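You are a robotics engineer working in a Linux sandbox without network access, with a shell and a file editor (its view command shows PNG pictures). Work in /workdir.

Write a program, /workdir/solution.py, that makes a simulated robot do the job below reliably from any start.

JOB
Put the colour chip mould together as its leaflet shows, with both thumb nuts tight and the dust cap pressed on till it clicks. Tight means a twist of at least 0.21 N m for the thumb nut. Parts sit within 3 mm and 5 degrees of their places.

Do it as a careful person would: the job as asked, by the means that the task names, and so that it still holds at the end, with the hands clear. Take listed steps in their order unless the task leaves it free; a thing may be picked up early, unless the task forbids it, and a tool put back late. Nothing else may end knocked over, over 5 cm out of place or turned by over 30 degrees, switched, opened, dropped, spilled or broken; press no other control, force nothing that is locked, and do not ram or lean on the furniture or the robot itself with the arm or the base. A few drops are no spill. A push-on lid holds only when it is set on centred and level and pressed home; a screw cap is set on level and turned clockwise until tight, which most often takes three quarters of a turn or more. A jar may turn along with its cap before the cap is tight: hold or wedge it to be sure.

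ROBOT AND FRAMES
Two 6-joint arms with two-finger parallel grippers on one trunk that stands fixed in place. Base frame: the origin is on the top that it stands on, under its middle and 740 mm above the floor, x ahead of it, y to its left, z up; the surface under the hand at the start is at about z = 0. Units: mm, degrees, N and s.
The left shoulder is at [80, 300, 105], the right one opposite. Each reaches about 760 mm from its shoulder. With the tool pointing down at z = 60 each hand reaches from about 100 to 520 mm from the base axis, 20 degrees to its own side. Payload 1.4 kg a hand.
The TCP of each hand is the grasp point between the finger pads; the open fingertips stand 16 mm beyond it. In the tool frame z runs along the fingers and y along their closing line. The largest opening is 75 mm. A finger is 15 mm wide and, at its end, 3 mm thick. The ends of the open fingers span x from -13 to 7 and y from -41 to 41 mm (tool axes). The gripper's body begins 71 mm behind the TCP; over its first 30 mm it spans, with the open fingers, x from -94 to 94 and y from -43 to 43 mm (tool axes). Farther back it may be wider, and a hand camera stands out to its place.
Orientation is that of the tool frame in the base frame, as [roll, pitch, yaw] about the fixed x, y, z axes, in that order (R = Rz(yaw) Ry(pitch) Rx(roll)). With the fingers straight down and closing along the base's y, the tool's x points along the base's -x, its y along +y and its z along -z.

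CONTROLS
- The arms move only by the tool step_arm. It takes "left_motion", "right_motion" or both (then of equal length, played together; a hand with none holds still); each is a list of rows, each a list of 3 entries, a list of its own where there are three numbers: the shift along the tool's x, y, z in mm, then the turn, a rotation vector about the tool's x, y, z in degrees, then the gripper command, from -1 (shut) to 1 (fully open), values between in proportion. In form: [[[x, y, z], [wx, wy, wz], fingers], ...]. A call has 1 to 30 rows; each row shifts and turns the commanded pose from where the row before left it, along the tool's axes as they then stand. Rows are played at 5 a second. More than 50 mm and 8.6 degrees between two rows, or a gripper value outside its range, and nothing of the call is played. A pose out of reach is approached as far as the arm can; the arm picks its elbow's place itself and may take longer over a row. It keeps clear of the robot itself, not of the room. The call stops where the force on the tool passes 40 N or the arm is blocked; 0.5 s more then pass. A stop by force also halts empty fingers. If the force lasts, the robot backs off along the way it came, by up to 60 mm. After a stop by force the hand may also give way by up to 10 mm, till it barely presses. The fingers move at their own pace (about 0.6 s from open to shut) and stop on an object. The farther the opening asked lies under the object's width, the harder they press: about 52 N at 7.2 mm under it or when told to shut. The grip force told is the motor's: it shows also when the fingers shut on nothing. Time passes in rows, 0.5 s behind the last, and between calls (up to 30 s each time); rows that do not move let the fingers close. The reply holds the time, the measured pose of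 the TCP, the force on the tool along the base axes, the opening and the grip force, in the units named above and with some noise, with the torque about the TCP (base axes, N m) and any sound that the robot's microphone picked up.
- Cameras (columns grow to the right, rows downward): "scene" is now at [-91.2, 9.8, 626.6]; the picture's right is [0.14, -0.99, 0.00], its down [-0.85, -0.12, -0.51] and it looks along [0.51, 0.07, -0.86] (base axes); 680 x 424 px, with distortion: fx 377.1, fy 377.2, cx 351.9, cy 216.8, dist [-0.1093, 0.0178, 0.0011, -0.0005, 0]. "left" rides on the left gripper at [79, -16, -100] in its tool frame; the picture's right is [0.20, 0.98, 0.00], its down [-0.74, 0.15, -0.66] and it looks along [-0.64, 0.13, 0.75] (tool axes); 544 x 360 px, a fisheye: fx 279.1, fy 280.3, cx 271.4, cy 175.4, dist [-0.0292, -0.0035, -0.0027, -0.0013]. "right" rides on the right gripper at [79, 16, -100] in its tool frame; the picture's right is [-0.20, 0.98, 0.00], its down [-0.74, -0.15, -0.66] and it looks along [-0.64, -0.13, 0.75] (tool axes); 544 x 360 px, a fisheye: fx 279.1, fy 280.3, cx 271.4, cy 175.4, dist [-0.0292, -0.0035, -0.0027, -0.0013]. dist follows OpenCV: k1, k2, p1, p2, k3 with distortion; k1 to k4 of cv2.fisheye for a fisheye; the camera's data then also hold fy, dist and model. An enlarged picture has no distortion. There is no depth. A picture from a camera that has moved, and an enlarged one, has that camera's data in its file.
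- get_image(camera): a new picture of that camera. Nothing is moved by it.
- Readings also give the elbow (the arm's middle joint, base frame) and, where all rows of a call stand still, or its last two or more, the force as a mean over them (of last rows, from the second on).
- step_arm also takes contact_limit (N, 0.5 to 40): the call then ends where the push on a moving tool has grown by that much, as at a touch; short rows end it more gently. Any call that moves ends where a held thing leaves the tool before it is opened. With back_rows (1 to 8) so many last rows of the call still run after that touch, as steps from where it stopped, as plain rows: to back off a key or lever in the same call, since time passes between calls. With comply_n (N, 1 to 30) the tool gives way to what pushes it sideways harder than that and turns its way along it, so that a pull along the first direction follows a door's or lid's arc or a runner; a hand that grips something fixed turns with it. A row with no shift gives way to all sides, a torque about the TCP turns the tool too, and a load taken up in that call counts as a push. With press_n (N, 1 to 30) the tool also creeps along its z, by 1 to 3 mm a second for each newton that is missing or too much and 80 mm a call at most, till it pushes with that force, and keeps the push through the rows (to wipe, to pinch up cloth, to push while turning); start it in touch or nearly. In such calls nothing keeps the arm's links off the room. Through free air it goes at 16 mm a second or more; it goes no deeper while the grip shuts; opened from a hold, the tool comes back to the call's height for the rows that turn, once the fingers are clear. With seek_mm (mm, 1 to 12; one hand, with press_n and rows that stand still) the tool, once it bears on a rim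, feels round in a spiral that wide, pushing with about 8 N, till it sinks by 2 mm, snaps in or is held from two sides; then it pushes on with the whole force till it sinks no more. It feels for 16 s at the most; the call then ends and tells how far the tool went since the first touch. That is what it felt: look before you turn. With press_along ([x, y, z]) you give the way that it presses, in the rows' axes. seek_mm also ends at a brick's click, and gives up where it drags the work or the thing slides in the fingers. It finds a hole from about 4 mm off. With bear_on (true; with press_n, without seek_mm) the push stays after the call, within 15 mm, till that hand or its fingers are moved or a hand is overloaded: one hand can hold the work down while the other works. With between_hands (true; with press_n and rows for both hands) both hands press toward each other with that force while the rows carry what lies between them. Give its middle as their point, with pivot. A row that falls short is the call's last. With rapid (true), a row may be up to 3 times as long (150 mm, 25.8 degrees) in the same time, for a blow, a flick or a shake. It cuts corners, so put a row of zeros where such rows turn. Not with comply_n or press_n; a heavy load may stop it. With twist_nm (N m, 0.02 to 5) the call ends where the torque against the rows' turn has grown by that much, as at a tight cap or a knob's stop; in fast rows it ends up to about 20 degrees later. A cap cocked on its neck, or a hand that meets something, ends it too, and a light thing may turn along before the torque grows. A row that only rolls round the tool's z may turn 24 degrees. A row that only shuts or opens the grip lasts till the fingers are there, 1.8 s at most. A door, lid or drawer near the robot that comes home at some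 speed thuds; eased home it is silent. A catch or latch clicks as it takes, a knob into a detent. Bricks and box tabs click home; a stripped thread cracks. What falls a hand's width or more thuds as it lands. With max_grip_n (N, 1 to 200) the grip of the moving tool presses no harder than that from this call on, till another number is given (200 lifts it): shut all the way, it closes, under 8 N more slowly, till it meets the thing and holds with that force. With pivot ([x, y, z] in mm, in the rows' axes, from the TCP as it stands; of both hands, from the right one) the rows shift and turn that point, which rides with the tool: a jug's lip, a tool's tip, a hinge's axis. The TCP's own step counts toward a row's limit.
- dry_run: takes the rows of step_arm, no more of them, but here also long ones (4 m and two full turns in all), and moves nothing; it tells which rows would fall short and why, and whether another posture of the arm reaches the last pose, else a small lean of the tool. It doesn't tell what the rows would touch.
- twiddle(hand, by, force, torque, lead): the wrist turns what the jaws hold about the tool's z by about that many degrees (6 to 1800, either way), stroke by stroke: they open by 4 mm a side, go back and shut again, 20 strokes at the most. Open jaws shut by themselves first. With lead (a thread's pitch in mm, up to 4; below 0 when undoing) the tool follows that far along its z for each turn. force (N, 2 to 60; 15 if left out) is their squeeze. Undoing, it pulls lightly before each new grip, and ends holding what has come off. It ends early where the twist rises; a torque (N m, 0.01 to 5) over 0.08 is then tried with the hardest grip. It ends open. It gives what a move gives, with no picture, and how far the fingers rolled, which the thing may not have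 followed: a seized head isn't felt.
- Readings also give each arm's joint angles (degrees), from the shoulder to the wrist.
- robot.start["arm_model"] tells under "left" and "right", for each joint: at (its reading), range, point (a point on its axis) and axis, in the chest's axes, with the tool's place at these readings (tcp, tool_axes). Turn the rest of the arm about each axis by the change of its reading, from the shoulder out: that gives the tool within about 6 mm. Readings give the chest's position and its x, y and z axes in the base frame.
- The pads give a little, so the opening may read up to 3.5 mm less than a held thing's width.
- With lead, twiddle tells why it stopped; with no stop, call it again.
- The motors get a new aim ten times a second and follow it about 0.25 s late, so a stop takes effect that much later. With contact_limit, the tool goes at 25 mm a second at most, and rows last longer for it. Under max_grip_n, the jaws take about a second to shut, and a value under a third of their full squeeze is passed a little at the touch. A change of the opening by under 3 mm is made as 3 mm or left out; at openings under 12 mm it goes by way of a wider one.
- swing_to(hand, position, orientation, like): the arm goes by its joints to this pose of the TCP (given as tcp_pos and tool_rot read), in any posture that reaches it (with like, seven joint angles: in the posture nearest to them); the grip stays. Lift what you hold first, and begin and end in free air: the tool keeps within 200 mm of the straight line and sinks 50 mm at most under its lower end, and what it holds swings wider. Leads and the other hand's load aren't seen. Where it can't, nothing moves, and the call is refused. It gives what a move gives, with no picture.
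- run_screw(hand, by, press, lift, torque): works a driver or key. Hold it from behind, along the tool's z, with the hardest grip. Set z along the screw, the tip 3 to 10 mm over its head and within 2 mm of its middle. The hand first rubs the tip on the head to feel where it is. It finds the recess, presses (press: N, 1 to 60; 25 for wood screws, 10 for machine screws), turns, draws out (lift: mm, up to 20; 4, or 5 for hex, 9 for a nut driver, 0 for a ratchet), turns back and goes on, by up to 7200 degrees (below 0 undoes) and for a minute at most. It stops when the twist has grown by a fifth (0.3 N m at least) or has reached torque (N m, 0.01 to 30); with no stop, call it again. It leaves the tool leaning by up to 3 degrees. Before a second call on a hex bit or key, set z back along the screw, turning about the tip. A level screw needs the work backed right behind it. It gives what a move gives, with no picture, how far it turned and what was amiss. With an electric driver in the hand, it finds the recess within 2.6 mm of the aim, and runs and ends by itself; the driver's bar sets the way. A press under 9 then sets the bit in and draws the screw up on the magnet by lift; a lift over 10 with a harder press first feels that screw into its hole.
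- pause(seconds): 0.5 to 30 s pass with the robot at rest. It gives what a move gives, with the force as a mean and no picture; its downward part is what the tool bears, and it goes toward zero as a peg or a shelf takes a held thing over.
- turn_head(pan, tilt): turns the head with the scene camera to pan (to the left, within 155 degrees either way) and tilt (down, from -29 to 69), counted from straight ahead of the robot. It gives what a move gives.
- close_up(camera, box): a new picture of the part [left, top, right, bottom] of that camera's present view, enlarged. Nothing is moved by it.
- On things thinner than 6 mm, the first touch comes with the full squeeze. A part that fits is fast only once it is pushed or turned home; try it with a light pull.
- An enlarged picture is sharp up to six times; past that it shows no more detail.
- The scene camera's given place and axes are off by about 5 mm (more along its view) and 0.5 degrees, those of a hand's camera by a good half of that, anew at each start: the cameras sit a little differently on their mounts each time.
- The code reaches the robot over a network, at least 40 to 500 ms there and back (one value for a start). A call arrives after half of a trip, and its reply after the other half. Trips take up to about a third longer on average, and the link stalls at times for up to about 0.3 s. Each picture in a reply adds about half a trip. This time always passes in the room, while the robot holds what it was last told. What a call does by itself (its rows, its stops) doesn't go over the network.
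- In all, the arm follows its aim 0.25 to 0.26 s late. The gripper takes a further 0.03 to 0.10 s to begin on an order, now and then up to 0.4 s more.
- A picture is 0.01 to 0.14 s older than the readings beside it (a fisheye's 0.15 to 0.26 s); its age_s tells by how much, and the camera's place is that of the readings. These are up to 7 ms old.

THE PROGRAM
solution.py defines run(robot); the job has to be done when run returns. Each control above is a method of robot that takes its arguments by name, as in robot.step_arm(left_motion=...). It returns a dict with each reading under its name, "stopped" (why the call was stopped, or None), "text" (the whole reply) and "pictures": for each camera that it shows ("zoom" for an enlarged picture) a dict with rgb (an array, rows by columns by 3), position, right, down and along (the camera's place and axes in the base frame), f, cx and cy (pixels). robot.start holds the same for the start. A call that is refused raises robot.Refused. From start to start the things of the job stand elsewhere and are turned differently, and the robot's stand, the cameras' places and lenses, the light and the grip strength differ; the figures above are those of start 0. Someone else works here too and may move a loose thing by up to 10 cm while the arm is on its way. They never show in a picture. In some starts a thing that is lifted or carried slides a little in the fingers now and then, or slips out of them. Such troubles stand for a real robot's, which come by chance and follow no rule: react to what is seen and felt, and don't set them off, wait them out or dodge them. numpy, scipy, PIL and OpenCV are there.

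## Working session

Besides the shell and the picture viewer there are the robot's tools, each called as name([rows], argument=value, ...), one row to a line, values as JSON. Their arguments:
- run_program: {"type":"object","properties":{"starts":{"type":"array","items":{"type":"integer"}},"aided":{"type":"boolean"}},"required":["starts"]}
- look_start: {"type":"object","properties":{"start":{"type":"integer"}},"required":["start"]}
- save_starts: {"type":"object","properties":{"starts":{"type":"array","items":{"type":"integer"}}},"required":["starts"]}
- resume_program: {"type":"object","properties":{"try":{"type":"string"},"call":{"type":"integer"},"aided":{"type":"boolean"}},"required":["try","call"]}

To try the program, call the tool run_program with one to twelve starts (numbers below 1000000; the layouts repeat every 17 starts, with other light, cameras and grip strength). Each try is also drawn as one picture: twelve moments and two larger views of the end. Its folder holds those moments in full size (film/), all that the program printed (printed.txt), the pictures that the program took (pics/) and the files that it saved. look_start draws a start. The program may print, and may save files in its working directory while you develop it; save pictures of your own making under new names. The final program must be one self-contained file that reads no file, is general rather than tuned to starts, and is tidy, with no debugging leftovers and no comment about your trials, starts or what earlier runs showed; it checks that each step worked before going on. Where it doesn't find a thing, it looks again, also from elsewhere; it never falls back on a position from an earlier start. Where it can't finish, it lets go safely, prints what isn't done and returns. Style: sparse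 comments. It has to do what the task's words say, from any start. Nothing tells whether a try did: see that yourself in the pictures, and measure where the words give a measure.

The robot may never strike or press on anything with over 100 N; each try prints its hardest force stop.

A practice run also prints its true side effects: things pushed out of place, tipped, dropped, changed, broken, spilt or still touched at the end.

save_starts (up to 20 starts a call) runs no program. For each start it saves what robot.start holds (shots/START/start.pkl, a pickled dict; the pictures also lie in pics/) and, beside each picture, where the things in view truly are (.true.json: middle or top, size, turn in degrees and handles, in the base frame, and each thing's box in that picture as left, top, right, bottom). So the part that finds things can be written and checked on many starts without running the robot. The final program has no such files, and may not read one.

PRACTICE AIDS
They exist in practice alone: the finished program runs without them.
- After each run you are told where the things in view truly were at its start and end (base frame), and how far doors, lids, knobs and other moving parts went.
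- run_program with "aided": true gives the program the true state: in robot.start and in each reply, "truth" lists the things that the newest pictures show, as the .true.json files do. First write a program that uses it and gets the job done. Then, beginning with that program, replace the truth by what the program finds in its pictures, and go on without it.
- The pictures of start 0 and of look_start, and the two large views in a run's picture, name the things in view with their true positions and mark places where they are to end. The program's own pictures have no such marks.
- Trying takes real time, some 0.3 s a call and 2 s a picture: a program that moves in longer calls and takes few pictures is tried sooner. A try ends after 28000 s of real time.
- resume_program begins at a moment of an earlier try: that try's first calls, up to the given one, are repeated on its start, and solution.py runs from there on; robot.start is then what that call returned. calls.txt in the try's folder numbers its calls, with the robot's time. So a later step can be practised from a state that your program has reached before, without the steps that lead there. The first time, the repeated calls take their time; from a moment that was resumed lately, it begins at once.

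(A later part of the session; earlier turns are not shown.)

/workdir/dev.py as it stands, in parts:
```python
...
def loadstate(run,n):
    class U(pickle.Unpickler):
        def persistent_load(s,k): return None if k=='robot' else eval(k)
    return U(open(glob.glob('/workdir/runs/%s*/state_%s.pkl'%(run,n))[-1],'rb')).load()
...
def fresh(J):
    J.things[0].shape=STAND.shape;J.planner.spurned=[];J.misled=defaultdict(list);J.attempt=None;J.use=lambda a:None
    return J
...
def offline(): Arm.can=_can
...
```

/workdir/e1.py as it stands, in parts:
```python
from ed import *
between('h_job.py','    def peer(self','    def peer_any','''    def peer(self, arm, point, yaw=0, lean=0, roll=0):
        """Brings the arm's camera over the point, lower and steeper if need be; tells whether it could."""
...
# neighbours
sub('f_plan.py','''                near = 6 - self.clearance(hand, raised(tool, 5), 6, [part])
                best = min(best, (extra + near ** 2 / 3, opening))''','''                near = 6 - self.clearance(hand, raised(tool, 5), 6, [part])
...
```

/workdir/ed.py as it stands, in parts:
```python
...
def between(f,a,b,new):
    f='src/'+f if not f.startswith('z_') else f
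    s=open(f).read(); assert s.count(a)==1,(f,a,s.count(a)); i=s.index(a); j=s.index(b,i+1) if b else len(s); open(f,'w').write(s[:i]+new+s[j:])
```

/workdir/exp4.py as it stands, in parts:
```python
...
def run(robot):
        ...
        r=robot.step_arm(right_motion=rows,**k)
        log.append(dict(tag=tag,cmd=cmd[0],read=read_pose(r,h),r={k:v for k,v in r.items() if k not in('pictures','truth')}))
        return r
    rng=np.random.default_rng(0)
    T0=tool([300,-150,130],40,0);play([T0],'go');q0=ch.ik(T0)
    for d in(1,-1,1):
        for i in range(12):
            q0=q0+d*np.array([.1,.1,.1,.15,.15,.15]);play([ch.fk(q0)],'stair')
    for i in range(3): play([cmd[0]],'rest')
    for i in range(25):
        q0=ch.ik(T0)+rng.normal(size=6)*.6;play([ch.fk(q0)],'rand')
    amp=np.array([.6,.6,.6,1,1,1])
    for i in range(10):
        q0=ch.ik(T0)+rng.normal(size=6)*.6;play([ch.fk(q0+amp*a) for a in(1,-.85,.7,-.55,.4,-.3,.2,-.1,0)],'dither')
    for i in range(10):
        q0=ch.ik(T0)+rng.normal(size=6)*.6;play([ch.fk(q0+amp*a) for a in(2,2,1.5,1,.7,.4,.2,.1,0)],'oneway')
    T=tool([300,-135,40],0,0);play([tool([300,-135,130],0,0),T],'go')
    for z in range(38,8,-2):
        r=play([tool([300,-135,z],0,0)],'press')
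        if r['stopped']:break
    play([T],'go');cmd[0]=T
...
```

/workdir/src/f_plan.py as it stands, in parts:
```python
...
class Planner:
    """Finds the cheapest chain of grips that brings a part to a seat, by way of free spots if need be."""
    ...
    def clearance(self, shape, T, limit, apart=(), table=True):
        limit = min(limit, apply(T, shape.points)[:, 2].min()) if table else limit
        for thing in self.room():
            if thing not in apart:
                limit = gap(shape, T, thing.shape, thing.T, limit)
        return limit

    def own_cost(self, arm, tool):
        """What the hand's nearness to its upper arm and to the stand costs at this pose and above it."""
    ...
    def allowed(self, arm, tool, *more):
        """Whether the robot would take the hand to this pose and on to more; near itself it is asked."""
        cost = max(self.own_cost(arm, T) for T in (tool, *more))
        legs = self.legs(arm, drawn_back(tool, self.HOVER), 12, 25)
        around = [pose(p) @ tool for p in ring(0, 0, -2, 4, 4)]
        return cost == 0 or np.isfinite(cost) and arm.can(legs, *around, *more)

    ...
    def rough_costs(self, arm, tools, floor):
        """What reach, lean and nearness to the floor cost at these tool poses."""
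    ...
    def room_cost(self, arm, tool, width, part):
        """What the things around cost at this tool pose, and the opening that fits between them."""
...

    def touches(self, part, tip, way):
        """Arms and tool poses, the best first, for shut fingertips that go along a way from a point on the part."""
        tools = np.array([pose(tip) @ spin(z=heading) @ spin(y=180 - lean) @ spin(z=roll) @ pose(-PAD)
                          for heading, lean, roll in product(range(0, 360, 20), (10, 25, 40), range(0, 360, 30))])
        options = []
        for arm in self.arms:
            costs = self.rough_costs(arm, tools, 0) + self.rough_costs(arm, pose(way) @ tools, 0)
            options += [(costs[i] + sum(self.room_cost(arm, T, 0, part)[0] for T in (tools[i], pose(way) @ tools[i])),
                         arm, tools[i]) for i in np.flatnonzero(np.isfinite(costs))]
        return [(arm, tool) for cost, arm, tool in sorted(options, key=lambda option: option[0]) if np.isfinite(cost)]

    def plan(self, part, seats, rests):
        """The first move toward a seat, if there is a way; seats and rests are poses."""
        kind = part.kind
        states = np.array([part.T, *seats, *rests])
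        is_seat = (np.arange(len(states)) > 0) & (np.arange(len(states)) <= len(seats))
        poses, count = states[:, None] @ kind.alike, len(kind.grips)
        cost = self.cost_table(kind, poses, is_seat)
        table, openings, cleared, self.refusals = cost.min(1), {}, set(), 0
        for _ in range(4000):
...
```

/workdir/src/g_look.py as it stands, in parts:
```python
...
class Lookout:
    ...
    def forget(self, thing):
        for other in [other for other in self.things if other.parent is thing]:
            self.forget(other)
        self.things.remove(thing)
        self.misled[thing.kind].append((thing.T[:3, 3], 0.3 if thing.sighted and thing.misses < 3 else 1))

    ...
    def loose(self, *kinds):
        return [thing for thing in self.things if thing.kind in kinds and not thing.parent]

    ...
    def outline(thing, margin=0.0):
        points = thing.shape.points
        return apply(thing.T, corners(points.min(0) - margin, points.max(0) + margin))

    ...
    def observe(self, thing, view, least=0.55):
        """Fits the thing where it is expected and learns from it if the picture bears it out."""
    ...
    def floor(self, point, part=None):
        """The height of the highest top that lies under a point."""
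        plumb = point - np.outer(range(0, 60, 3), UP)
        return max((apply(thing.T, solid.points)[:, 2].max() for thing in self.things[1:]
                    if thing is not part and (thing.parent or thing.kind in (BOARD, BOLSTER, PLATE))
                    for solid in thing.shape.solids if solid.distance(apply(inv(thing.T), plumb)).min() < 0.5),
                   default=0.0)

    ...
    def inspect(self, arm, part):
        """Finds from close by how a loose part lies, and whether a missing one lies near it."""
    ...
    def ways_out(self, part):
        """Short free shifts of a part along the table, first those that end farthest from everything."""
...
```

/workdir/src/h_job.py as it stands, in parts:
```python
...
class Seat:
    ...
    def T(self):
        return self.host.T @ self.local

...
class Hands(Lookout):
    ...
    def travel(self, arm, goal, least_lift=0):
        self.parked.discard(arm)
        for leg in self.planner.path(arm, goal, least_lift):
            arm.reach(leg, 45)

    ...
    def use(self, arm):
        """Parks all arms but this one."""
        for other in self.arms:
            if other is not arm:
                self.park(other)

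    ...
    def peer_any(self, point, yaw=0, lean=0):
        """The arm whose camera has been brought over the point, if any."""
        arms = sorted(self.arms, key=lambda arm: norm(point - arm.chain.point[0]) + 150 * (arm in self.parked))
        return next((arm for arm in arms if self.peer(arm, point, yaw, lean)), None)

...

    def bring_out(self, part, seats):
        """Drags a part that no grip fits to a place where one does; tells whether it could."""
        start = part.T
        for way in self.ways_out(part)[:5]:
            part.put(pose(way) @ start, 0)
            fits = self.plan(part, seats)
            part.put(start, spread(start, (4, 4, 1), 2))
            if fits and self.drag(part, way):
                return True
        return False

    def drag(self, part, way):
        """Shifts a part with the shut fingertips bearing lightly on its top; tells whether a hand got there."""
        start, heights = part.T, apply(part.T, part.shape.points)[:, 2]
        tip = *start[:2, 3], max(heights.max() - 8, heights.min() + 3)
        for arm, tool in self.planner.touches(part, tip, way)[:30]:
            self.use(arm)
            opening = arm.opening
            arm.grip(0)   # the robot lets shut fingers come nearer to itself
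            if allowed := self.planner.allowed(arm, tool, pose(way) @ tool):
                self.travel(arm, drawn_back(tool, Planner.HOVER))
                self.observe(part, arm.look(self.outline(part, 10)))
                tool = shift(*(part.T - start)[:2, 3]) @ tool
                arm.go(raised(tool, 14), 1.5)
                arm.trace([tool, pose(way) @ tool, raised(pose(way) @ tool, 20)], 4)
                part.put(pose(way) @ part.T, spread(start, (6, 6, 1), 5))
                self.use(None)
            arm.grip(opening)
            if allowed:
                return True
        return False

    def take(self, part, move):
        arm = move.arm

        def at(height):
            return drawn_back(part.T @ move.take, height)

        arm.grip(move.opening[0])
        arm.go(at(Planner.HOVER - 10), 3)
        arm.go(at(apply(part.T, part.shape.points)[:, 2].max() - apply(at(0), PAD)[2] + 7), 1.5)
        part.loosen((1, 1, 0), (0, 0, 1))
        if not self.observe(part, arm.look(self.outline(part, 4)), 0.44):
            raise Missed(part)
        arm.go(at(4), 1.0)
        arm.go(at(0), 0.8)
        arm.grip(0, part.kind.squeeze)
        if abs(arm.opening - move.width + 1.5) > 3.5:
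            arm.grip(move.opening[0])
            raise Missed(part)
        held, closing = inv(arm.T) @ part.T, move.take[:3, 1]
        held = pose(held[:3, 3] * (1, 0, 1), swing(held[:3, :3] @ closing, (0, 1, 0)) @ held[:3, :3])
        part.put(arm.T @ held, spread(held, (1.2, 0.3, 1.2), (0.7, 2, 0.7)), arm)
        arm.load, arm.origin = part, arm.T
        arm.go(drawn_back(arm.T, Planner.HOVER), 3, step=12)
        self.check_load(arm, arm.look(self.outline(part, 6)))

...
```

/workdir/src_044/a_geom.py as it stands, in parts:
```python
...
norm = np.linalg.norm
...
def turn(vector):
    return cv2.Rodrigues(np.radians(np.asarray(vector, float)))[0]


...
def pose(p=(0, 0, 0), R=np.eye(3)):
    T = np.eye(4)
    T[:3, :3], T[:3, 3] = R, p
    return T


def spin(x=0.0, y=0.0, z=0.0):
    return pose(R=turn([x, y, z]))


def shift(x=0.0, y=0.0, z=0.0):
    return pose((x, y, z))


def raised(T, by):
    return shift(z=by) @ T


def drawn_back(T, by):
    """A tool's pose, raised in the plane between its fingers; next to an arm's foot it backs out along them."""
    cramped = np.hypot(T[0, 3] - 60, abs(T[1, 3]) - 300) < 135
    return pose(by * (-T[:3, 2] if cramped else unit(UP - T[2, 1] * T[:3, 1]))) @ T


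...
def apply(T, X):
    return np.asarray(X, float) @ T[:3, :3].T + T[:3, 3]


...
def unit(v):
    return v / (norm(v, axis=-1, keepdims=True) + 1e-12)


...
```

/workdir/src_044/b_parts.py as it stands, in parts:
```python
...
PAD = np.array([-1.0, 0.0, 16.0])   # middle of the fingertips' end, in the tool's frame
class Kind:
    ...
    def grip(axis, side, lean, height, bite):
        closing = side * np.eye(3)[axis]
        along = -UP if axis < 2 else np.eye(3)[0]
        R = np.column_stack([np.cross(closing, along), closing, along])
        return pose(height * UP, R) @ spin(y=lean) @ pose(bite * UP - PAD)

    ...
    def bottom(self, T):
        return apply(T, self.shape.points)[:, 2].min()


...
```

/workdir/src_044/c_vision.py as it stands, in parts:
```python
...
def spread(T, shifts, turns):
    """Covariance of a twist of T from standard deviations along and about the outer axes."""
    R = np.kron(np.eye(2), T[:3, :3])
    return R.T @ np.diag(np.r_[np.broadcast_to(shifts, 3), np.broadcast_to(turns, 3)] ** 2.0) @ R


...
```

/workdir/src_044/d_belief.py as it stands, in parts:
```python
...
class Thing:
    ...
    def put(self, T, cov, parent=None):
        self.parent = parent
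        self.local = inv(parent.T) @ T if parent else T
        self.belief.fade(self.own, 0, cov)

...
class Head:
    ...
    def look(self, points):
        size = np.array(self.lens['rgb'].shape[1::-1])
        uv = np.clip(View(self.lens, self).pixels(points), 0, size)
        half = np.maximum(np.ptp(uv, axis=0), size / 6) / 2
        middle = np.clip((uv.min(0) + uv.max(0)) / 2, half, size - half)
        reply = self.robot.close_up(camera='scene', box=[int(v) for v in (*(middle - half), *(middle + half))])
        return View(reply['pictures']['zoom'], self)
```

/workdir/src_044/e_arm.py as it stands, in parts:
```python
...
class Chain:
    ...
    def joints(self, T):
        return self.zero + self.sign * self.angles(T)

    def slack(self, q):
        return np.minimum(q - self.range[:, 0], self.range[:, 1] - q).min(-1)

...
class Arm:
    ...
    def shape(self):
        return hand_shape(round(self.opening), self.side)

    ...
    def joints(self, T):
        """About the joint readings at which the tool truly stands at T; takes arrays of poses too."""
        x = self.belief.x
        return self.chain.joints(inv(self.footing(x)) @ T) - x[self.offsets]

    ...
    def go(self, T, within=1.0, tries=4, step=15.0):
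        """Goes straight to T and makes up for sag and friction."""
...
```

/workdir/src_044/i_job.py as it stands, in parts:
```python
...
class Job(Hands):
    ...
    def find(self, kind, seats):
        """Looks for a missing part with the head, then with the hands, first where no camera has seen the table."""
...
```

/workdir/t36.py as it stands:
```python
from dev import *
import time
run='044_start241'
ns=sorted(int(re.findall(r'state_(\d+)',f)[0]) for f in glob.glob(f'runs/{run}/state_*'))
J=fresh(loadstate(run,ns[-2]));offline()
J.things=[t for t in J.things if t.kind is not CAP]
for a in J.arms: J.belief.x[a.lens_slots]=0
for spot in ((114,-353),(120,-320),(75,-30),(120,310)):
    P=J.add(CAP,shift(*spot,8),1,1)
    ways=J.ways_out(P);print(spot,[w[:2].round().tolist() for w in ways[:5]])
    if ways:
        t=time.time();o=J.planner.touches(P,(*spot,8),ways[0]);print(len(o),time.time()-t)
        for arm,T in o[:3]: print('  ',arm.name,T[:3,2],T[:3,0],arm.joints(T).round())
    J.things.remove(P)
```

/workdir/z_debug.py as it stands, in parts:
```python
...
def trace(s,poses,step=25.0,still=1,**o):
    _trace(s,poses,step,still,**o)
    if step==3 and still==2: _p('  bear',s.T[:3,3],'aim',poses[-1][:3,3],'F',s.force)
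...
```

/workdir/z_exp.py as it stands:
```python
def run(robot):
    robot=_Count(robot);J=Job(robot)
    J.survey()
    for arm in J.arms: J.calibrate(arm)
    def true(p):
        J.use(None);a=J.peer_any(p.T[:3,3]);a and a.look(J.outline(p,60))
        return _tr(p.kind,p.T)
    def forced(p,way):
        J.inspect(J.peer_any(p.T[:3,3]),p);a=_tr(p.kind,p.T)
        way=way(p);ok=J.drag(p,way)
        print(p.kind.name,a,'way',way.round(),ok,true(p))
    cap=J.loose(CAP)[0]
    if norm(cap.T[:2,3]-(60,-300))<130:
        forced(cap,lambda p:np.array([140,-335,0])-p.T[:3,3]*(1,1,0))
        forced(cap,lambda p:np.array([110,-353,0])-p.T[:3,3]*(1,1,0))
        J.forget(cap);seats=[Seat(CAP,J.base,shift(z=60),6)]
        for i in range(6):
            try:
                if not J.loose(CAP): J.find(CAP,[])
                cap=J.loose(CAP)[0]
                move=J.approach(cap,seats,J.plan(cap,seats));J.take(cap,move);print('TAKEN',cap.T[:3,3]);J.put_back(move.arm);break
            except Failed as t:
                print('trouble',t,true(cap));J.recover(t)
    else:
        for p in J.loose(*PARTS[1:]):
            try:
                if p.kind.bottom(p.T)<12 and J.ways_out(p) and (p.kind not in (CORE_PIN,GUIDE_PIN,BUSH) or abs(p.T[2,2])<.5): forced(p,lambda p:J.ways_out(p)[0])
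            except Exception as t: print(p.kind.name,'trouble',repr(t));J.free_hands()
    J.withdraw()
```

```bash
cd /workdir && python3 - <<'EOF'
from ed import *
between('h_job.py','    def bring_out(self','    def take(self','''    def bring_out(self, part, seats):
        """Pushes a part that no grip fits to a place where one does; tells whether it could."""
        start = part.T
        for way in self.ways_out(part):
            if pushes := self.pushes(part, way):
                part.put(pose(way) @ start, 0)
                fits = self.plan(part, seats)
                part.put(start, spread(start, (4, 4, 1), 2))
                if fits and any(self.push(arm, tool, part, way) for arm, tool in pushes[:20]):
                    return True
        return False

    def pushes(self, part, way):
        """Arms and tool poses, the best first, with the fingertips low behind a part that is to go this way."""
        behind = (apply(part.T, part.shape.points) - part.T[:3, 3]) @ -unit(way)
        tip = part.T[:3, 3] - (behind.max() + 12) * unit(way)
        tip[2] = max(part.kind.bottom(part.T), self.floor(tip, part)) + 5
        tools = np.array([pose(tip) @ spin(z=heading) @ spin(y=180 - lean) @ spin(z=roll) @ pose(-PAD)
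                          for heading, lean, roll in product(range(0, 360, 20), (10, 25, 40), range(0, 360, 30))])
        ends, planner, options = pose(way + 7 * unit(way)) @ tools, self.planner, []
        for arm in self.arms:
            costs = planner.rough_costs(arm, tools, 0) + planner.rough_costs(arm, ends, 0)
            options += [(costs[i] + planner.room_cost(arm, tools[i], 0, None)[0] + planner.room_cost(arm, ends[i], 0, part)[0],
                         arm, tools[i]) for i in np.flatnonzero(np.isfinite(costs))]
        return [(arm, tool) for cost, arm, tool in sorted(options, key=lambda option: option[0]) if np.isfinite(cost)]

    def push(self, arm, tool, part, way):
        """Pushes the part along with the shut fingers, which the robot lets nearer to itself than open ones."""
        start, stroke, opening = part.T, pose(way + 7 * unit(way)), arm.opening
        self.use(arm)
        arm.grip(0)
        if allowed := self.planner.allowed(arm, tool, stroke @ tool):
            self.travel(arm, drawn_back(tool, Planner.HOVER))
            self.observe(part, arm.look(self.outline(part, 10)))
            tool = shift(*(part.T - start)[:2, 3]) @ tool
            arm.go(drawn_back(tool, 25), 1.5)
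            arm.go(tool, 1.5, step=8)
            arm.trace([stroke @ tool, drawn_back(pose(way) @ tool, 25)], 4)
            part.put(pose(way) @ part.T, spread(start, (6, 6, 1), 5))
            self.use(None)
        arm.grip(opening)
        return allowed

''')
between('f_plan.py','    def touches(self','    def plan(self','')
s=open('z_exp.py').read()
s=s.replace("ok=J.drag(p,way)","ok=any(J.push(a_,t_,p,way) for a_,t_ in J.pushes(p,way)[:20])")
s=s.replace("J.inspect(J.peer_any(p.T[:3,3]),p);a=","""for i in range(3):
            try: J.inspect(J.peer_any(p.T[:3,3]),p);break
            except Lost:
                J.forget(p);J.find(p.kind,[]);p=J.loose(p.kind)[-1]
        a=""")
s=s.replace("print(p.kind.name,a,'way',way.round(),ok,true(p))","print(p.kind.name,a,'way',way.round(),ok,true(p));return p")
s=s.replace("""        forced(cap,lambda p:np.array([140,-335,0])-p.T[:3,3]*(1,1,0))
        forced(cap,lambda p:np.array([110,-353,0])-p.T[:3,3]*(1,1,0))
""","""        for goal in ((140,-310),(132,-340),(114,-353),(110,-353)):
            if norm(cap.T[:2,3]-goal)>3: cap=forced(cap,lambda p:np.array([*goal,0])-p.T[:3,3]*(1,1,0))
""")
open('z_exp.py','w').write(s)
EOF
sed -i 's/o=J.planner.touches(P,(\*spot,8),ways\[0\]);print(len(o),time.time()-t)/oo=[J.pushes(P,w) for w in ways];o=next((o for o in oo if o),[]);print([(w[:2].round().tolist(),len(o)) for w,o in zip(ways,oo)],time.time()-t)/' t36.py; python3 t36.py; ./build.sh z_debug.py z_exp.py
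```

```text
(114, -353) [[28.0, -48.0], [26.0, -15.0], [30.0, 0.0], [15.0, -26.0], [26.0, 15.0]]
[([28.0, -48.0], 3), ([26.0, -15.0], 9), ([30.0, 0.0], 23), ([15.0, -26.0], 4), ([26.0, 15.0], 33), ([15.0, 26.0], 37), ([28.0, 48.0], 22), ([48.0, -28.0], 8), ([48.0, 27.0], 23), ([-0.0, -30.0], 7), ([-0.0, -55.0], 4), ([0.0, 30.0], 41)] 11.584381580352783
   right [-0.07  0.42 -0.91] [0.77 0.6  0.21] [-81. -16. 151.  70.  90.  59.]
   right [-0.21  0.37 -0.91] [0.87 0.5  0.  ] [-70. -19. 151.  73.  94.  81.]
   right [-0.07  0.42 -0.91] [-0.77 -0.6  -0.21] [-43. -24. 151.  74.  75. -85.]
(120, -320) [[15.0, -26.0], [28.0, -48.0], [15.0, 26.0], [26.0, -15.0], [0.0, 55.0]]
[([15.0, -26.0], 8), ([28.0, -48.0], 5), ([15.0, 26.0], 11), ([26.0, -15.0], 0), ([0.0, 55.0], 5), ([-0.0, -30.0], 16), ([-0.0, -55.0], 7), ([0.0, 30.0], 12), ([26.0, 15.0], 8), ([28.0, 48.0], 8)] 7.936774969100952
   right [-0.11 -0.63 -0.77] [-0.98  0.17  0.  ] [ 46.  -3. 147.  71. 111.  62.]
   right [-0.32 -0.56 -0.77] [-0.87  0.5   0.  ] [ 30.  -0. 145.  72. 109.  66.]
   right [-0.32 -0.27 -0.91] [-0.28 -0.89  0.37] [ 38. -10. 149.  67.  91. -32.]
(75, -30) [[28.0, -48.0], [-0.0, -55.0], [26.0, -15.0], [30.0, 0.0], [15.0, -26.0]]
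[([28.0, -48.0], 60), ([-0.0, -55.0], 105), ([26.0, -15.0], 35), ([30.0, 0.0], 40), ([15.0, -26.0], 63), ([26.0, 15.0], 72), ([48.0, -28.0], 34), ([-0.0, -30.0], 108), ([-28.0, -48.0], 106), ([55.0, 0.0], 38), ([48.0, 27.0], 68), ([15.0, 26.0], 145), ([-15.0, -26.0], 124), ([0.0, 55.0], 127), ([0.0, 30.0], 177), ([28.0, 48.0], 123)] 31.27742576599121
   left [-0.13  0.11 -0.98] [-0.93 -0.35  0.09] [ 78.  17. 110.  60.  84.  98.]
   right [-0.16  0.06 -0.98] [-0.76 -0.65  0.09] [ 78.  15. 114.  50.  80.  39.]
   left [-0.09  0.15 -0.98] [-0.87 -0.5  -0.  ] [ 80.  17. 110.  62.  87. 110.]
(120, 310) [[15.0, 26.0], [15.0, -26.0], [28.0, 48.0], [0.0, 30.0], [0.0, 55.0]]
[([15.0, 26.0], 0), ([15.0, -26.0], 20), ([28.0, 48.0], 0), ([0.0, 30.0], 10), ([0.0, 55.0], 9), ([-0.0, -55.0], 18), ([26.0, 15.0], 0), ([26.0, -15.0], 8), ([28.0, -48.0], 19), ([-0.0, -30.0], 27), ([30.0, 0.0], 2)] 9.362071752548218
   left [-0.32 -0.27 -0.91] [-0.28 -0.89  0.37] [-46.  -6. 145.  66.  92.  25.]
   left [-0.32 -0.56 -0.77] [-0.87  0.5   0.  ] [-39.   4. 141.  73.  76. -73.]
   left [-0.4  -0.14 -0.91] [-0.57 -0.74  0.37] [-33.  -5. 145.  65.  95.  19.]
```

run_program(starts=[258,256], aided=true)

```text
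start 258: the program crashed; ended at 283 s after 151 calls; force stops 0; side effects: none; picture: runs/051_start258/film.png
truly, at the start (base frame, mm): mould bolster middle [146.0, 131.0, 40.0], turned -87.0 degrees; cavity insert middle [256.0, 157.0, 21.0], turned 105.0 degrees; guide pin middle [447.0, 168.0, 29.0], turned 105.0 degrees; core pin middle [448.0, 246.0, 23.0], turned -121.0 degrees; cavity insert middle [154.0, 288.0, 19.0], turned -31.0 degrees; guide pin middle [451.0, 139.0, 29.0], turned -62.0 degrees; core pin middle [486.0, -138.0, 12.0], turned -46.0 degrees; runner block middle [335.0, 312.0, 21.0], turned -177.0 degrees; top plate middle [390.0, -5.0, 23.0], turned -90.0 degrees; sprue bush middle [384.0, -264.0, 25.0], turned -136.0 degrees; locating ring middle [321.0, -260.0, 14.0], turned -174.0 degrees; dust cap middle [157.0, -280.0, 13.0], turned 10.0 degrees; thumb nut middle [461.0, -230.0, 17.0], turned 57.0 degrees; thumb nut middle [231.0, -268.0, 17.0], turned -32.0 degrees; orange t-shirt middle [353.0, 464.0, 32.0], its own corners (two of the hem, then the upper outer ends) [[393.0, 417.0, 2.0], [353.0, 481.0, 1.0], [372.0, 575.0, 7.0], [422.0, 495.0, 13.0]], the middle of its top edge [374.0, 584.0, 4.0], 19% lying open; folded orange t-shirt middle [281.0, -428.0, 31.0], turned -89.0 degrees
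truly, at the end (base frame, mm): mould bolster middle [146.0, 131.0, 40.0], turned -87.0 degrees; cavity insert middle [256.0, 157.0, 21.0], turned 105.0 degrees; guide pin middle [447.0, 168.0, 29.0], turned 105.0 degrees; core pin middle [448.0, 246.0, 23.0], turned -121.0 degrees; cavity insert middle [154.0, 288.0, 19.0], turned -31.0 degrees; guide pin middle [451.0, 139.0, 29.0], turned -62.0 degrees; core pin middle [486.0, -138.0, 12.0], turned -46.0 degrees; runner block middle [335.0, 312.0, 21.0], turned -177.0 degrees; top plate middle [390.0, -5.0, 23.0], turned -90.0 degrees; sprue bush middle [384.0, -264.0, 25.0], turned -136.0 degrees; locating ring middle [321.0, -260.0, 14.0], turned -174.0 degrees; dust cap middle [131.0, -340.0, 8.0], turned 34.0 degrees; thumb nut middle [461.0, -230.0, 17.0], turned 57.0 degrees; thumb nut middle [231.0, -268.0, 17.0], turned -32.0 degrees; folded orange t-shirt middle [281.0, -428.0, 31.0], turned -89.0 degrees; orange t-shirt middle [353.0, 464.0, 32.0], its own corners (two of the hem, then the upper outer ends) [[393.0, 417.0, 2.0], [353.0, 481.0, 1.0], [372.0, 575.0, 7.0], [422.0, 495.0, 13.0]], the middle of its top edge [374.0, 584.0, 4.0], 19% lying open
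dust cap TRUE [ 157 -280   13] t24 y10.0 way [-22. -31.   0.] True TRUE [ 141 -305    8] t0 y21.0
dust cap TRUE [ 141 -305    8] t0 y21.0 way [-16. -38.   0.] True TRUE [ 141 -305    8] t0 y21.0
Traceback (most recent call last):
  File "solution.py", line 2426, in run
    if norm(cap.T[:2,3]-goal)>3: cap=forced(cap,lambda p:np.array([*goal,0])-p.T[:3,3]*(1,1,0))
                                     ~~~~~~^^^^^^^^^^^^^^^^^^^^^^^^^^^^^^^^^^^^^^^^^^^^^^^^^^^^
  File "solution.py", line 2417, in forced
    try: J.inspect(J.peer_any(p.T[:3,3]),p);break
         ~~~~~~~~~^^^^^^^^^^^^^^^^^^^^^^^^^
  File "solution.py", line 1330, in inspect
    view = arm.look(at + corners([-kind.radius - 25] * 3, [kind.radius + 25] * 3) * (1, 1, 0.3))
           ^^^^^^^^
AttributeError: 'NoneType' object has no attribute 'look'

start 256: the program ran to its end; ended at 520 s after 277 calls; force stops 0; side effects: none; picture: runs/051_start256/film.png
truly, at the start (base frame, mm): mould bolster middle [245.0, -35.0, 42.0], turned -90.0 degrees; cavity insert middle [107.0, 52.0, 13.0], turned 94.0 degrees; guide pin middle [413.0, 312.0, 7.0], turned 1.0 degrees; core pin middle [446.0, 185.0, 23.0], turned 66.0 degrees; cavity insert middle [322.0, 119.0, 21.0], turned 153.0 degrees; guide pin middle [456.0, 151.0, 29.0], turned 101.0 degrees; core pin middle [483.0, 234.0, 5.0], turned 90.0 degrees; runner block middle [189.0, 270.0, 21.0], turned -165.0 degrees; top plate middle [390.0, -55.0, 23.0], turned -90.0 degrees; sprue bush middle [444.0, 112.0, 25.0], turned -137.0 degrees; locating ring middle [171.0, -207.0, 14.0], turned 16.0 degrees; dust cap middle [166.0, -146.0, 16.0], turned 124.0 degrees; thumb nut middle [247.0, -267.0, 17.0], turned 45.0 degrees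; thumb nut middle [338.0, -249.0, 17.0], turned -87.0 degrees; orange t-shirt middle [353.0, 414.0, 32.0], its own corners (two of the hem, then the upper outer ends) [[393.0, 367.0, 2.0], [353.0, 431.0, 1.0], [372.0, 525.0, 7.0], [422.0, 445.0, 13.0]], the middle of its top edge [374.0, 534.0, 4.0], 18% lying open; folded orange t-shirt middle [281.0, -478.0, 31.0], turned -89.0 degrees
truly, at the end (base frame, mm): 
cavity insert TRUE [322 119  21] t0 y153.0 way [-27.  48.   0.] True TRUE [300 144  21] t0 y147.0
cavity insert TRUE [107  52  13] t0 y94.0 way [-27.  48.   0.] True TRUE [99 94 13] t0 y96.0
locating ring TRUE [ 171 -207   14] t0 y16.0 way [-15. -26.   0.] True TRUE [ 157 -226   11] t17 y19.0
dust cap TRUE [ 166 -146   16] t0 y124.0 way [-48.  27.   0.] True 
thumb nut  way [ 28. -48.   0.] True 
thumb nut  way [ 15. -26.   0.] True 
guide pin  way [30.  0.  0.] True 
core pin  way [48. 27.  0.] True
```

```bash
cd /workdir && python3 -c "
import cv2
a=cv2.imread('runs/051_start256/film.png');cv2.imwrite('v/a.png',a)"; grep -n "STOPPED\|SOUND" runs/051_start256/log.txt | head; grep -n "dust cap" runs/051_start256/log.txt | cut -c1-170 | tail -8; tail -30 runs/051_start256/log.txt | cut -c1-150 | head -14
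```

```text
11:   76   o8 dust cap score 0.85 seen 222 sur 0 d [ 0.6 -0.3 -1.4] [-0.  -0.1  0. ] at [ 178.9 -139.1   14.6] TRUE [ 166 -146   16] t0 y124.0
12:   76 scan dust cap 23 [[178.0, -139.0, 16.0]]
79:  361   o47 dust cap score 0.89 seen 225 sur 0 d [-0.  -0.6  1.1] [ 0.3 -0.1  0. ] at [ 177.9 -141.6   17.1] TRUE [ 166 -146   16] t0 y124.0
80:  361   o48 polish dust cap 0.89 [ 177.9 -141.6   17.1] axis [-0.  -0.1 10. ] TRUE [ 166 -146   16] t0 y124.0
81:  361   o49 dust cap score 0.88 seen 225 sur 0 d [-0.5 -0.7  1.1] [ 0.3 -0.   0. ] at [ 177.9 -141.6   17.1] TRUE [ 166 -146   16] t0 y124.0
83:  373   o50 dust cap score 0.98 seen 181 sur 3 d [ 2.  -1.1 -2.6] [-0.2 -0.2  0.1] at [ 180.1 -142.6   13.8] TRUE [ 166 -146   16] t0 y124.0
  422   grip right 55.1 -> 55.1 0.0
  429   o55 thumb nut score 0.74 seen 153 sur 1 d [-0.5 -0.2 -0.6] [-0.5 -0.6 -0. ] at [ 259.2 -262.3   16.5] 
  429   o56 polish thumb nut 0.74 [ 259.4 -262.2   16.3] axis [-0.2  0.2 10. ] 
  430   o57 thumb nut score 0.74 seen 153 sur 3 d [ 0.2  0.1 -0.4] [-0.7 -0.7 -0. ] at [ 259.1 -262.3   16.6] 
  436   grip right 0 -> 0.0 40.2
  441   o58 thumb nut score 0.88 seen 133 sur 8 d [ 2.8 -1.5  2.7] [-0.2 -0.3  0. ] at [ 260.9 -263.5   19.6] 
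  442   go [ 244.2 -235.3   52.9] miss [ 0.6 -0.8 -1. ] [ 0.4  0.4 -0.1] lag [ 0.9 -0.4 -1.4]
  443   go [ 244.2 -235.3   27.9] miss [1.2 0.1 0.5] [ 0.4  0.4 -0. ] lag [ 0.9 -0.4 -1.4]
  456   grip right 55.1 -> 54.7 0.0
  468   o59 kit board score 0.85 seen 228 sur 5 d [ 0.7 -7.4 -0.5] [-0.4  0.2 -0.1] at [327.5 -35.7  -0.5] 
  468   o60 guide pin score 0.70 seen 96 sur 7 d [ 0.6 -4.8 -5.2] [0.9 0.1 1.4] at [425.6 314.7   0.6] 
  469   o61 polish guide pin 0.74 [426.1 312.9  -0.1] axis [ -0.1 -10.    0.2] 
  469   o62 guide pin score 0.73 seen 100 sur 4 d [ 3.5  0.1 -5.4] [-0.1  0.   0.6] at [425.7 313.1   0.5] 
  474   grip left 0 -> 0.0 39.7
```

View /workdir/runs/051_start256/film.png

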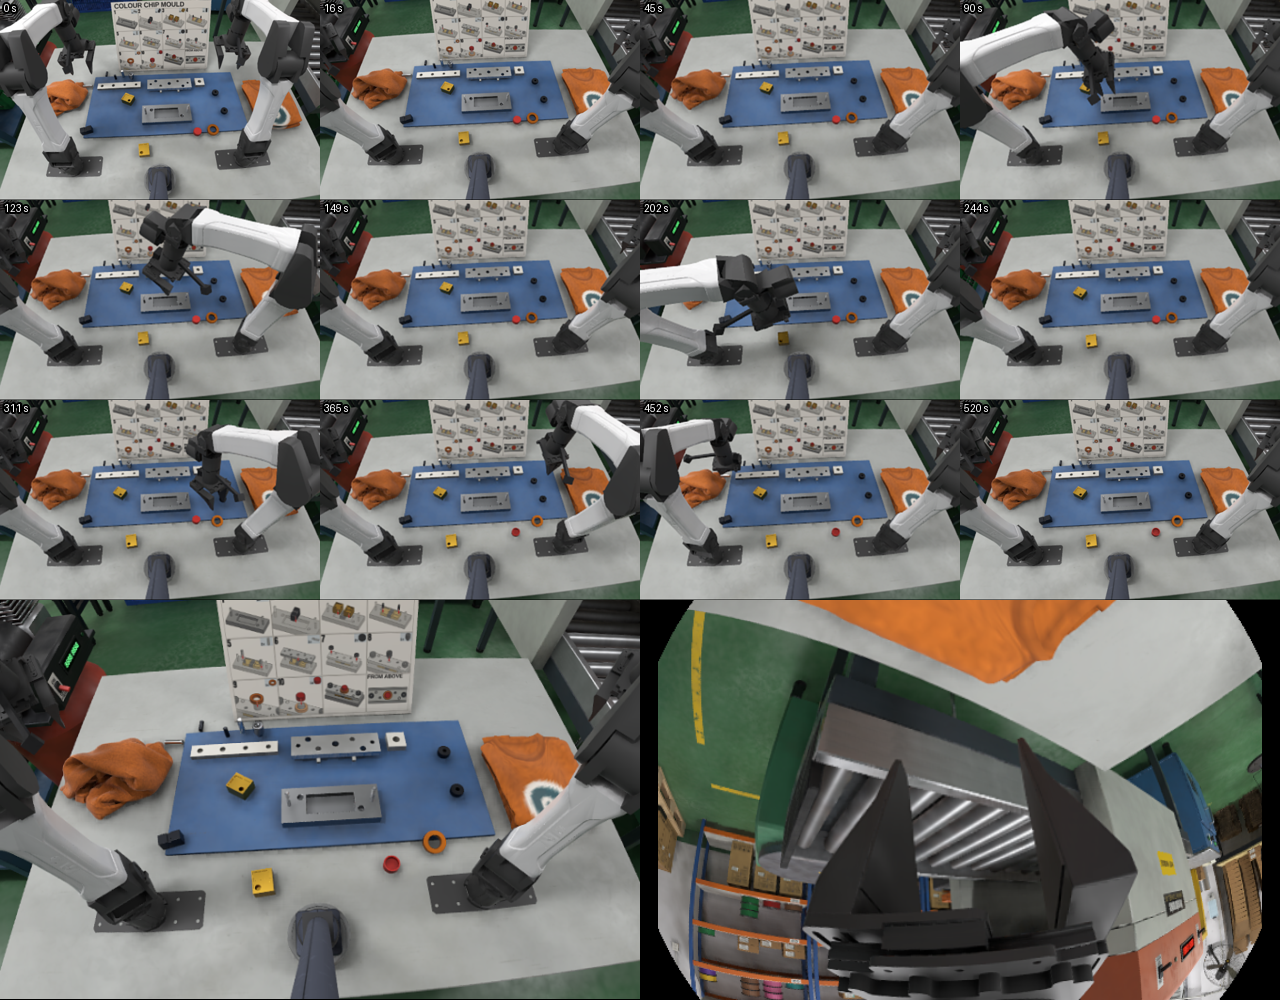

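```bash
cd /workdir && cat > t37.py <<'EOF'
from dev import *
run='044_start241'
ns=sorted(int(re.findall(r'state_(\d+)',f)[0]) for f in glob.glob(f'runs/{run}/state_*'))
J=fresh(loadstate(run,ns[-2]));offline()
for a in J.arms: J.belief.x[a.lens_slots]=0
arm=J.arms[1]
for point in ((114,-353,8),(125,-343,8),(120,-310,8),(140,-305,8)):
  point=np.array(point,float)
  heading = np.degrees(np.arctan2(*(point - arm.chain.point[0])[1::-1]))
  print(point)
  for yaw in (0,60,-60):
    out=''
    for (slant, drop) in ((25, 0), (17, 45),(12,45)):
      for outward in (0, 10, 20, 30, 40, -15, -30,-45):
        R = spin(z=heading) @ spin(y=-outward) @ spin(z=yaw) @ spin(y=180)
        T = pose(point - apply(R, arm.seat[:3, 3] + (230 - drop + outward) * turn([0, -slant, 0])[:, 2])) @ R
        T = raised(T, max(0, 105 - drop - apply(T, arm.shape.points)[:, 2].min()))
        under = raised(T, -drop)
        r=J.planner.rough_costs(arm, under[None], 0)[0]
        out+=' r%d'%arm.chain.slack(arm.joints(raised(under,45))) if not np.isfinite(r) else ' c' if J.planner.clearance(arm.shape, T, 30)<=20 else ' [%.0f]'%J.planner.own_cost(arm,under)
      out+=' |'
    print('  ',yaw,out)
EOF
python3 t37.py
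```

```text
[ 114. -353.    8.]
   0  r-8 r-9 r-29 r-49 r-55 r-9 r-14 r-23 | [inf] r11 r6 r-23 r-50 [36] c r-3 | [inf] [inf] r8 r-8 r-47 [24] c r-4 |
   60  r-8 r-9 r-30 r-37 r-35 r-12 r-18 r-25 | [27] r9 r2 r-15 r-20 c c r-4 | c r10 r4 r-10 r-19 c c r-5 |
   -60  r-11 r-14 r-31 r-32 r-32 r-13 r-18 r-24 | [35] r6 r-1 r-23 r-12 [14] [4] r-3 | [24] r8 r1 r-14 r-12 [7] [3] r-3 |
[ 125. -343.    8.]
   0  r-7 r-9 r-28 r-48 r-55 r-9 r-14 r-23 | [inf] r11 r6 r-21 r-49 c c r-3 | [inf] [inf] r8 r-5 r-46 c c r-4 |
   60  r-7 r-8 r-25 r-37 r-35 r-11 r-18 r-25 | c r10 r3 r-15 r-21 c c r-4 | c r11 r5 r-10 r-19 c c r-5 |
   -60  r-11 r-14 r-31 r-33 r-33 r-13 r-18 r-24 | [34] r7 r0 r-11 r-12 [13] [3] r-3 | [23] r9 r2 r-7 r-25 [6] [1] r-3 |
[ 120. -310.    8.]
   0  r-10 r-12 r-33 r-51 r-56 r-10 r-14 r-22 | [inf] r8 r2 r-29 r-52 c c r-2 | [inf] r10 r4 r-26 r-50 c c r-3 |
   60  r-10 r-11 r-36 r-35 r-33 r-13 r-18 r-25 | [37] r6 r-2 r-18 r-19 [13] [4] r-3 | [36] r8 r0 r-14 r-19 [13] [4] r-4 |
   -60  r-13 r-18 r-30 r-31 r-31 r-14 r-19 r-24 | r8 r4 r-4 r-11 r-13 [22] c r-2 | [35] r6 r-1 r-9 r-11 [13] c r-2 |
[ 140. -305.    8.]
   0  r-7 r-9 r-26 r-48 r-55 r-9 r-14 r-23 | [inf] r12 r7 r-18 r-49 c c r-3 | [inf] [inf] r9 r-3 r-46 c c r-4 |
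   60  r-7 r-8 r-20 r-37 r-35 r-11 r-18 r-25 | [24] r10 r4 r-14 r-21 [6] [1] r-5 | [23] [41] r5 r-9 r-19 [5] [1] r-5 |
   -60  r-10 r-13 r-31 r-33 r-33 r-13 r-18 r-24 | [33] r7 r0 r-10 r-12 c c r-3 | [22] r9 r2 r-7 r-12 c c r-3 |
```

```bash
cd /workdir; ls; ls src; cat build.sh; wc -l src/*.py; cat z_exp.py
```

```text
__pycache__
an4.py
build.sh
bushlog.py
cal.pkl
cal.py
dev.py
dims.py
dryxy.pkl
e1.py
e2.py
e3.py
e4.py
e5.py
e6.py
e7.py
ed.py
errfit.py
exp1.py
exp2.py
exp3.py
exp4.py
fing.py
fits.pkl
kin.py
lg.sh
mkstate.py
mont.py
mounts.pkl
pics
rect.py
runs
shots
show.py
sol_045.py
solution.py
src
src_030
src_035
src_036
src_037
src_041
src_043
src_044
start0
t.py
t1.py
t10.py
t11.py
t12.py
t13.py
t14.py
t15.py
t16.py
t17.py
t18.py
t19.py
t2.py
t20.py
t21.py
t22.py
t23.py
t24.py
t25.py
t26.py
t27.py
t28.py
t29.py
t3.py
t30.py
t31.py
t32.py
t33.py
t34.py
t35.py
t36.py
t37.py
t4.py
t5.py
t6.py
t7.py
t8.py
t9.py
tscan.py
tsurvey.py
tvis.py
v
z_debug.py
z_exp.py
z_state.py
z_truth.py
a_geom.py
b_parts.py
c_vision.py
d_belief.py
e_arm.py
f_plan.py
g_look.py
h_job.py
h_znuts.py
i_job.py
#!/bin/bash
# usage: build.sh [extra dev files]
cd /workdir; cat src/*.py "$@" > solution.py; python3 -m py_compile solution.py
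   212 src/a_geom.py
   171 src/b_parts.py
   283 src/c_vision.py
   134 src/d_belief.py
   219 src/e_arm.py
   181 src/f_plan.py
   308 src/g_look.py
   390 src/h_job.py
   101 src/h_znuts.py
   266 src/i_job.py
  2265 total


def run(robot):
    robot=_Count(robot);J=Job(robot)
    J.survey()
    for arm in J.arms: J.calibrate(arm)
    def true(p):
        J.use(None);a=J.peer_any(p.T[:3,3]);a and a.look(J.outline(p,60))
        return _tr(p.kind,p.T)
    def forced(p,way):
        for i in range(3):
            try: J.inspect(J.peer_any(p.T[:3,3]),p);break
            except Lost:
                J.forget(p);J.find(p.kind,[]);p=J.loose(p.kind)[-1]
        a=_tr(p.kind,p.T)
        way=way(p);ok=any(J.push(a_,t_,p,way) for a_,t_ in J.pushes(p,way)[:20])
        print(p.kind.name,a,'way',way.round(),ok,true(p));return p
    cap=J.loose(CAP)[0]
    if norm(cap.T[:2,3]-(60,-300))<130:
        for goal in ((140,-310),(132,-340),(114,-353),(110,-353)):
            if norm(cap.T[:2,3]-goal)>3: cap=forced(cap,lambda p:np.array([*goal,0])-p.T[:3,3]*(1,1,0))
        J.forget(cap);seats=[Seat(CAP,J.base,shift(z=60),6)]
        for i in range(6):
            try:
                if not J.loose(CAP): J.find(CAP,[])
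                cap=J.loose(CAP)[0]
                move=J.approach(cap,seats,J.plan(cap,seats));J.take(cap,move);print('TAKEN',cap.T[:3,3]);J.put_back(move.arm);break
            except Failed as t:
                print('trouble',t,true(cap));J.recover(t)
    else:
        for p in J.loose(*PARTS[1:]):
            try:
                if p.kind.bottom(p.T)<12 and J.ways_out(p) and (p.kind not in (CORE_PIN,GUIDE_PIN,BUSH) or abs(p.T[2,2])<.5): forced(p,lambda p:J.ways_out(p)[0])
            except Exception as t: print(p.kind.name,'trouble',repr(t));J.free_hands()
    J.withdraw()
```

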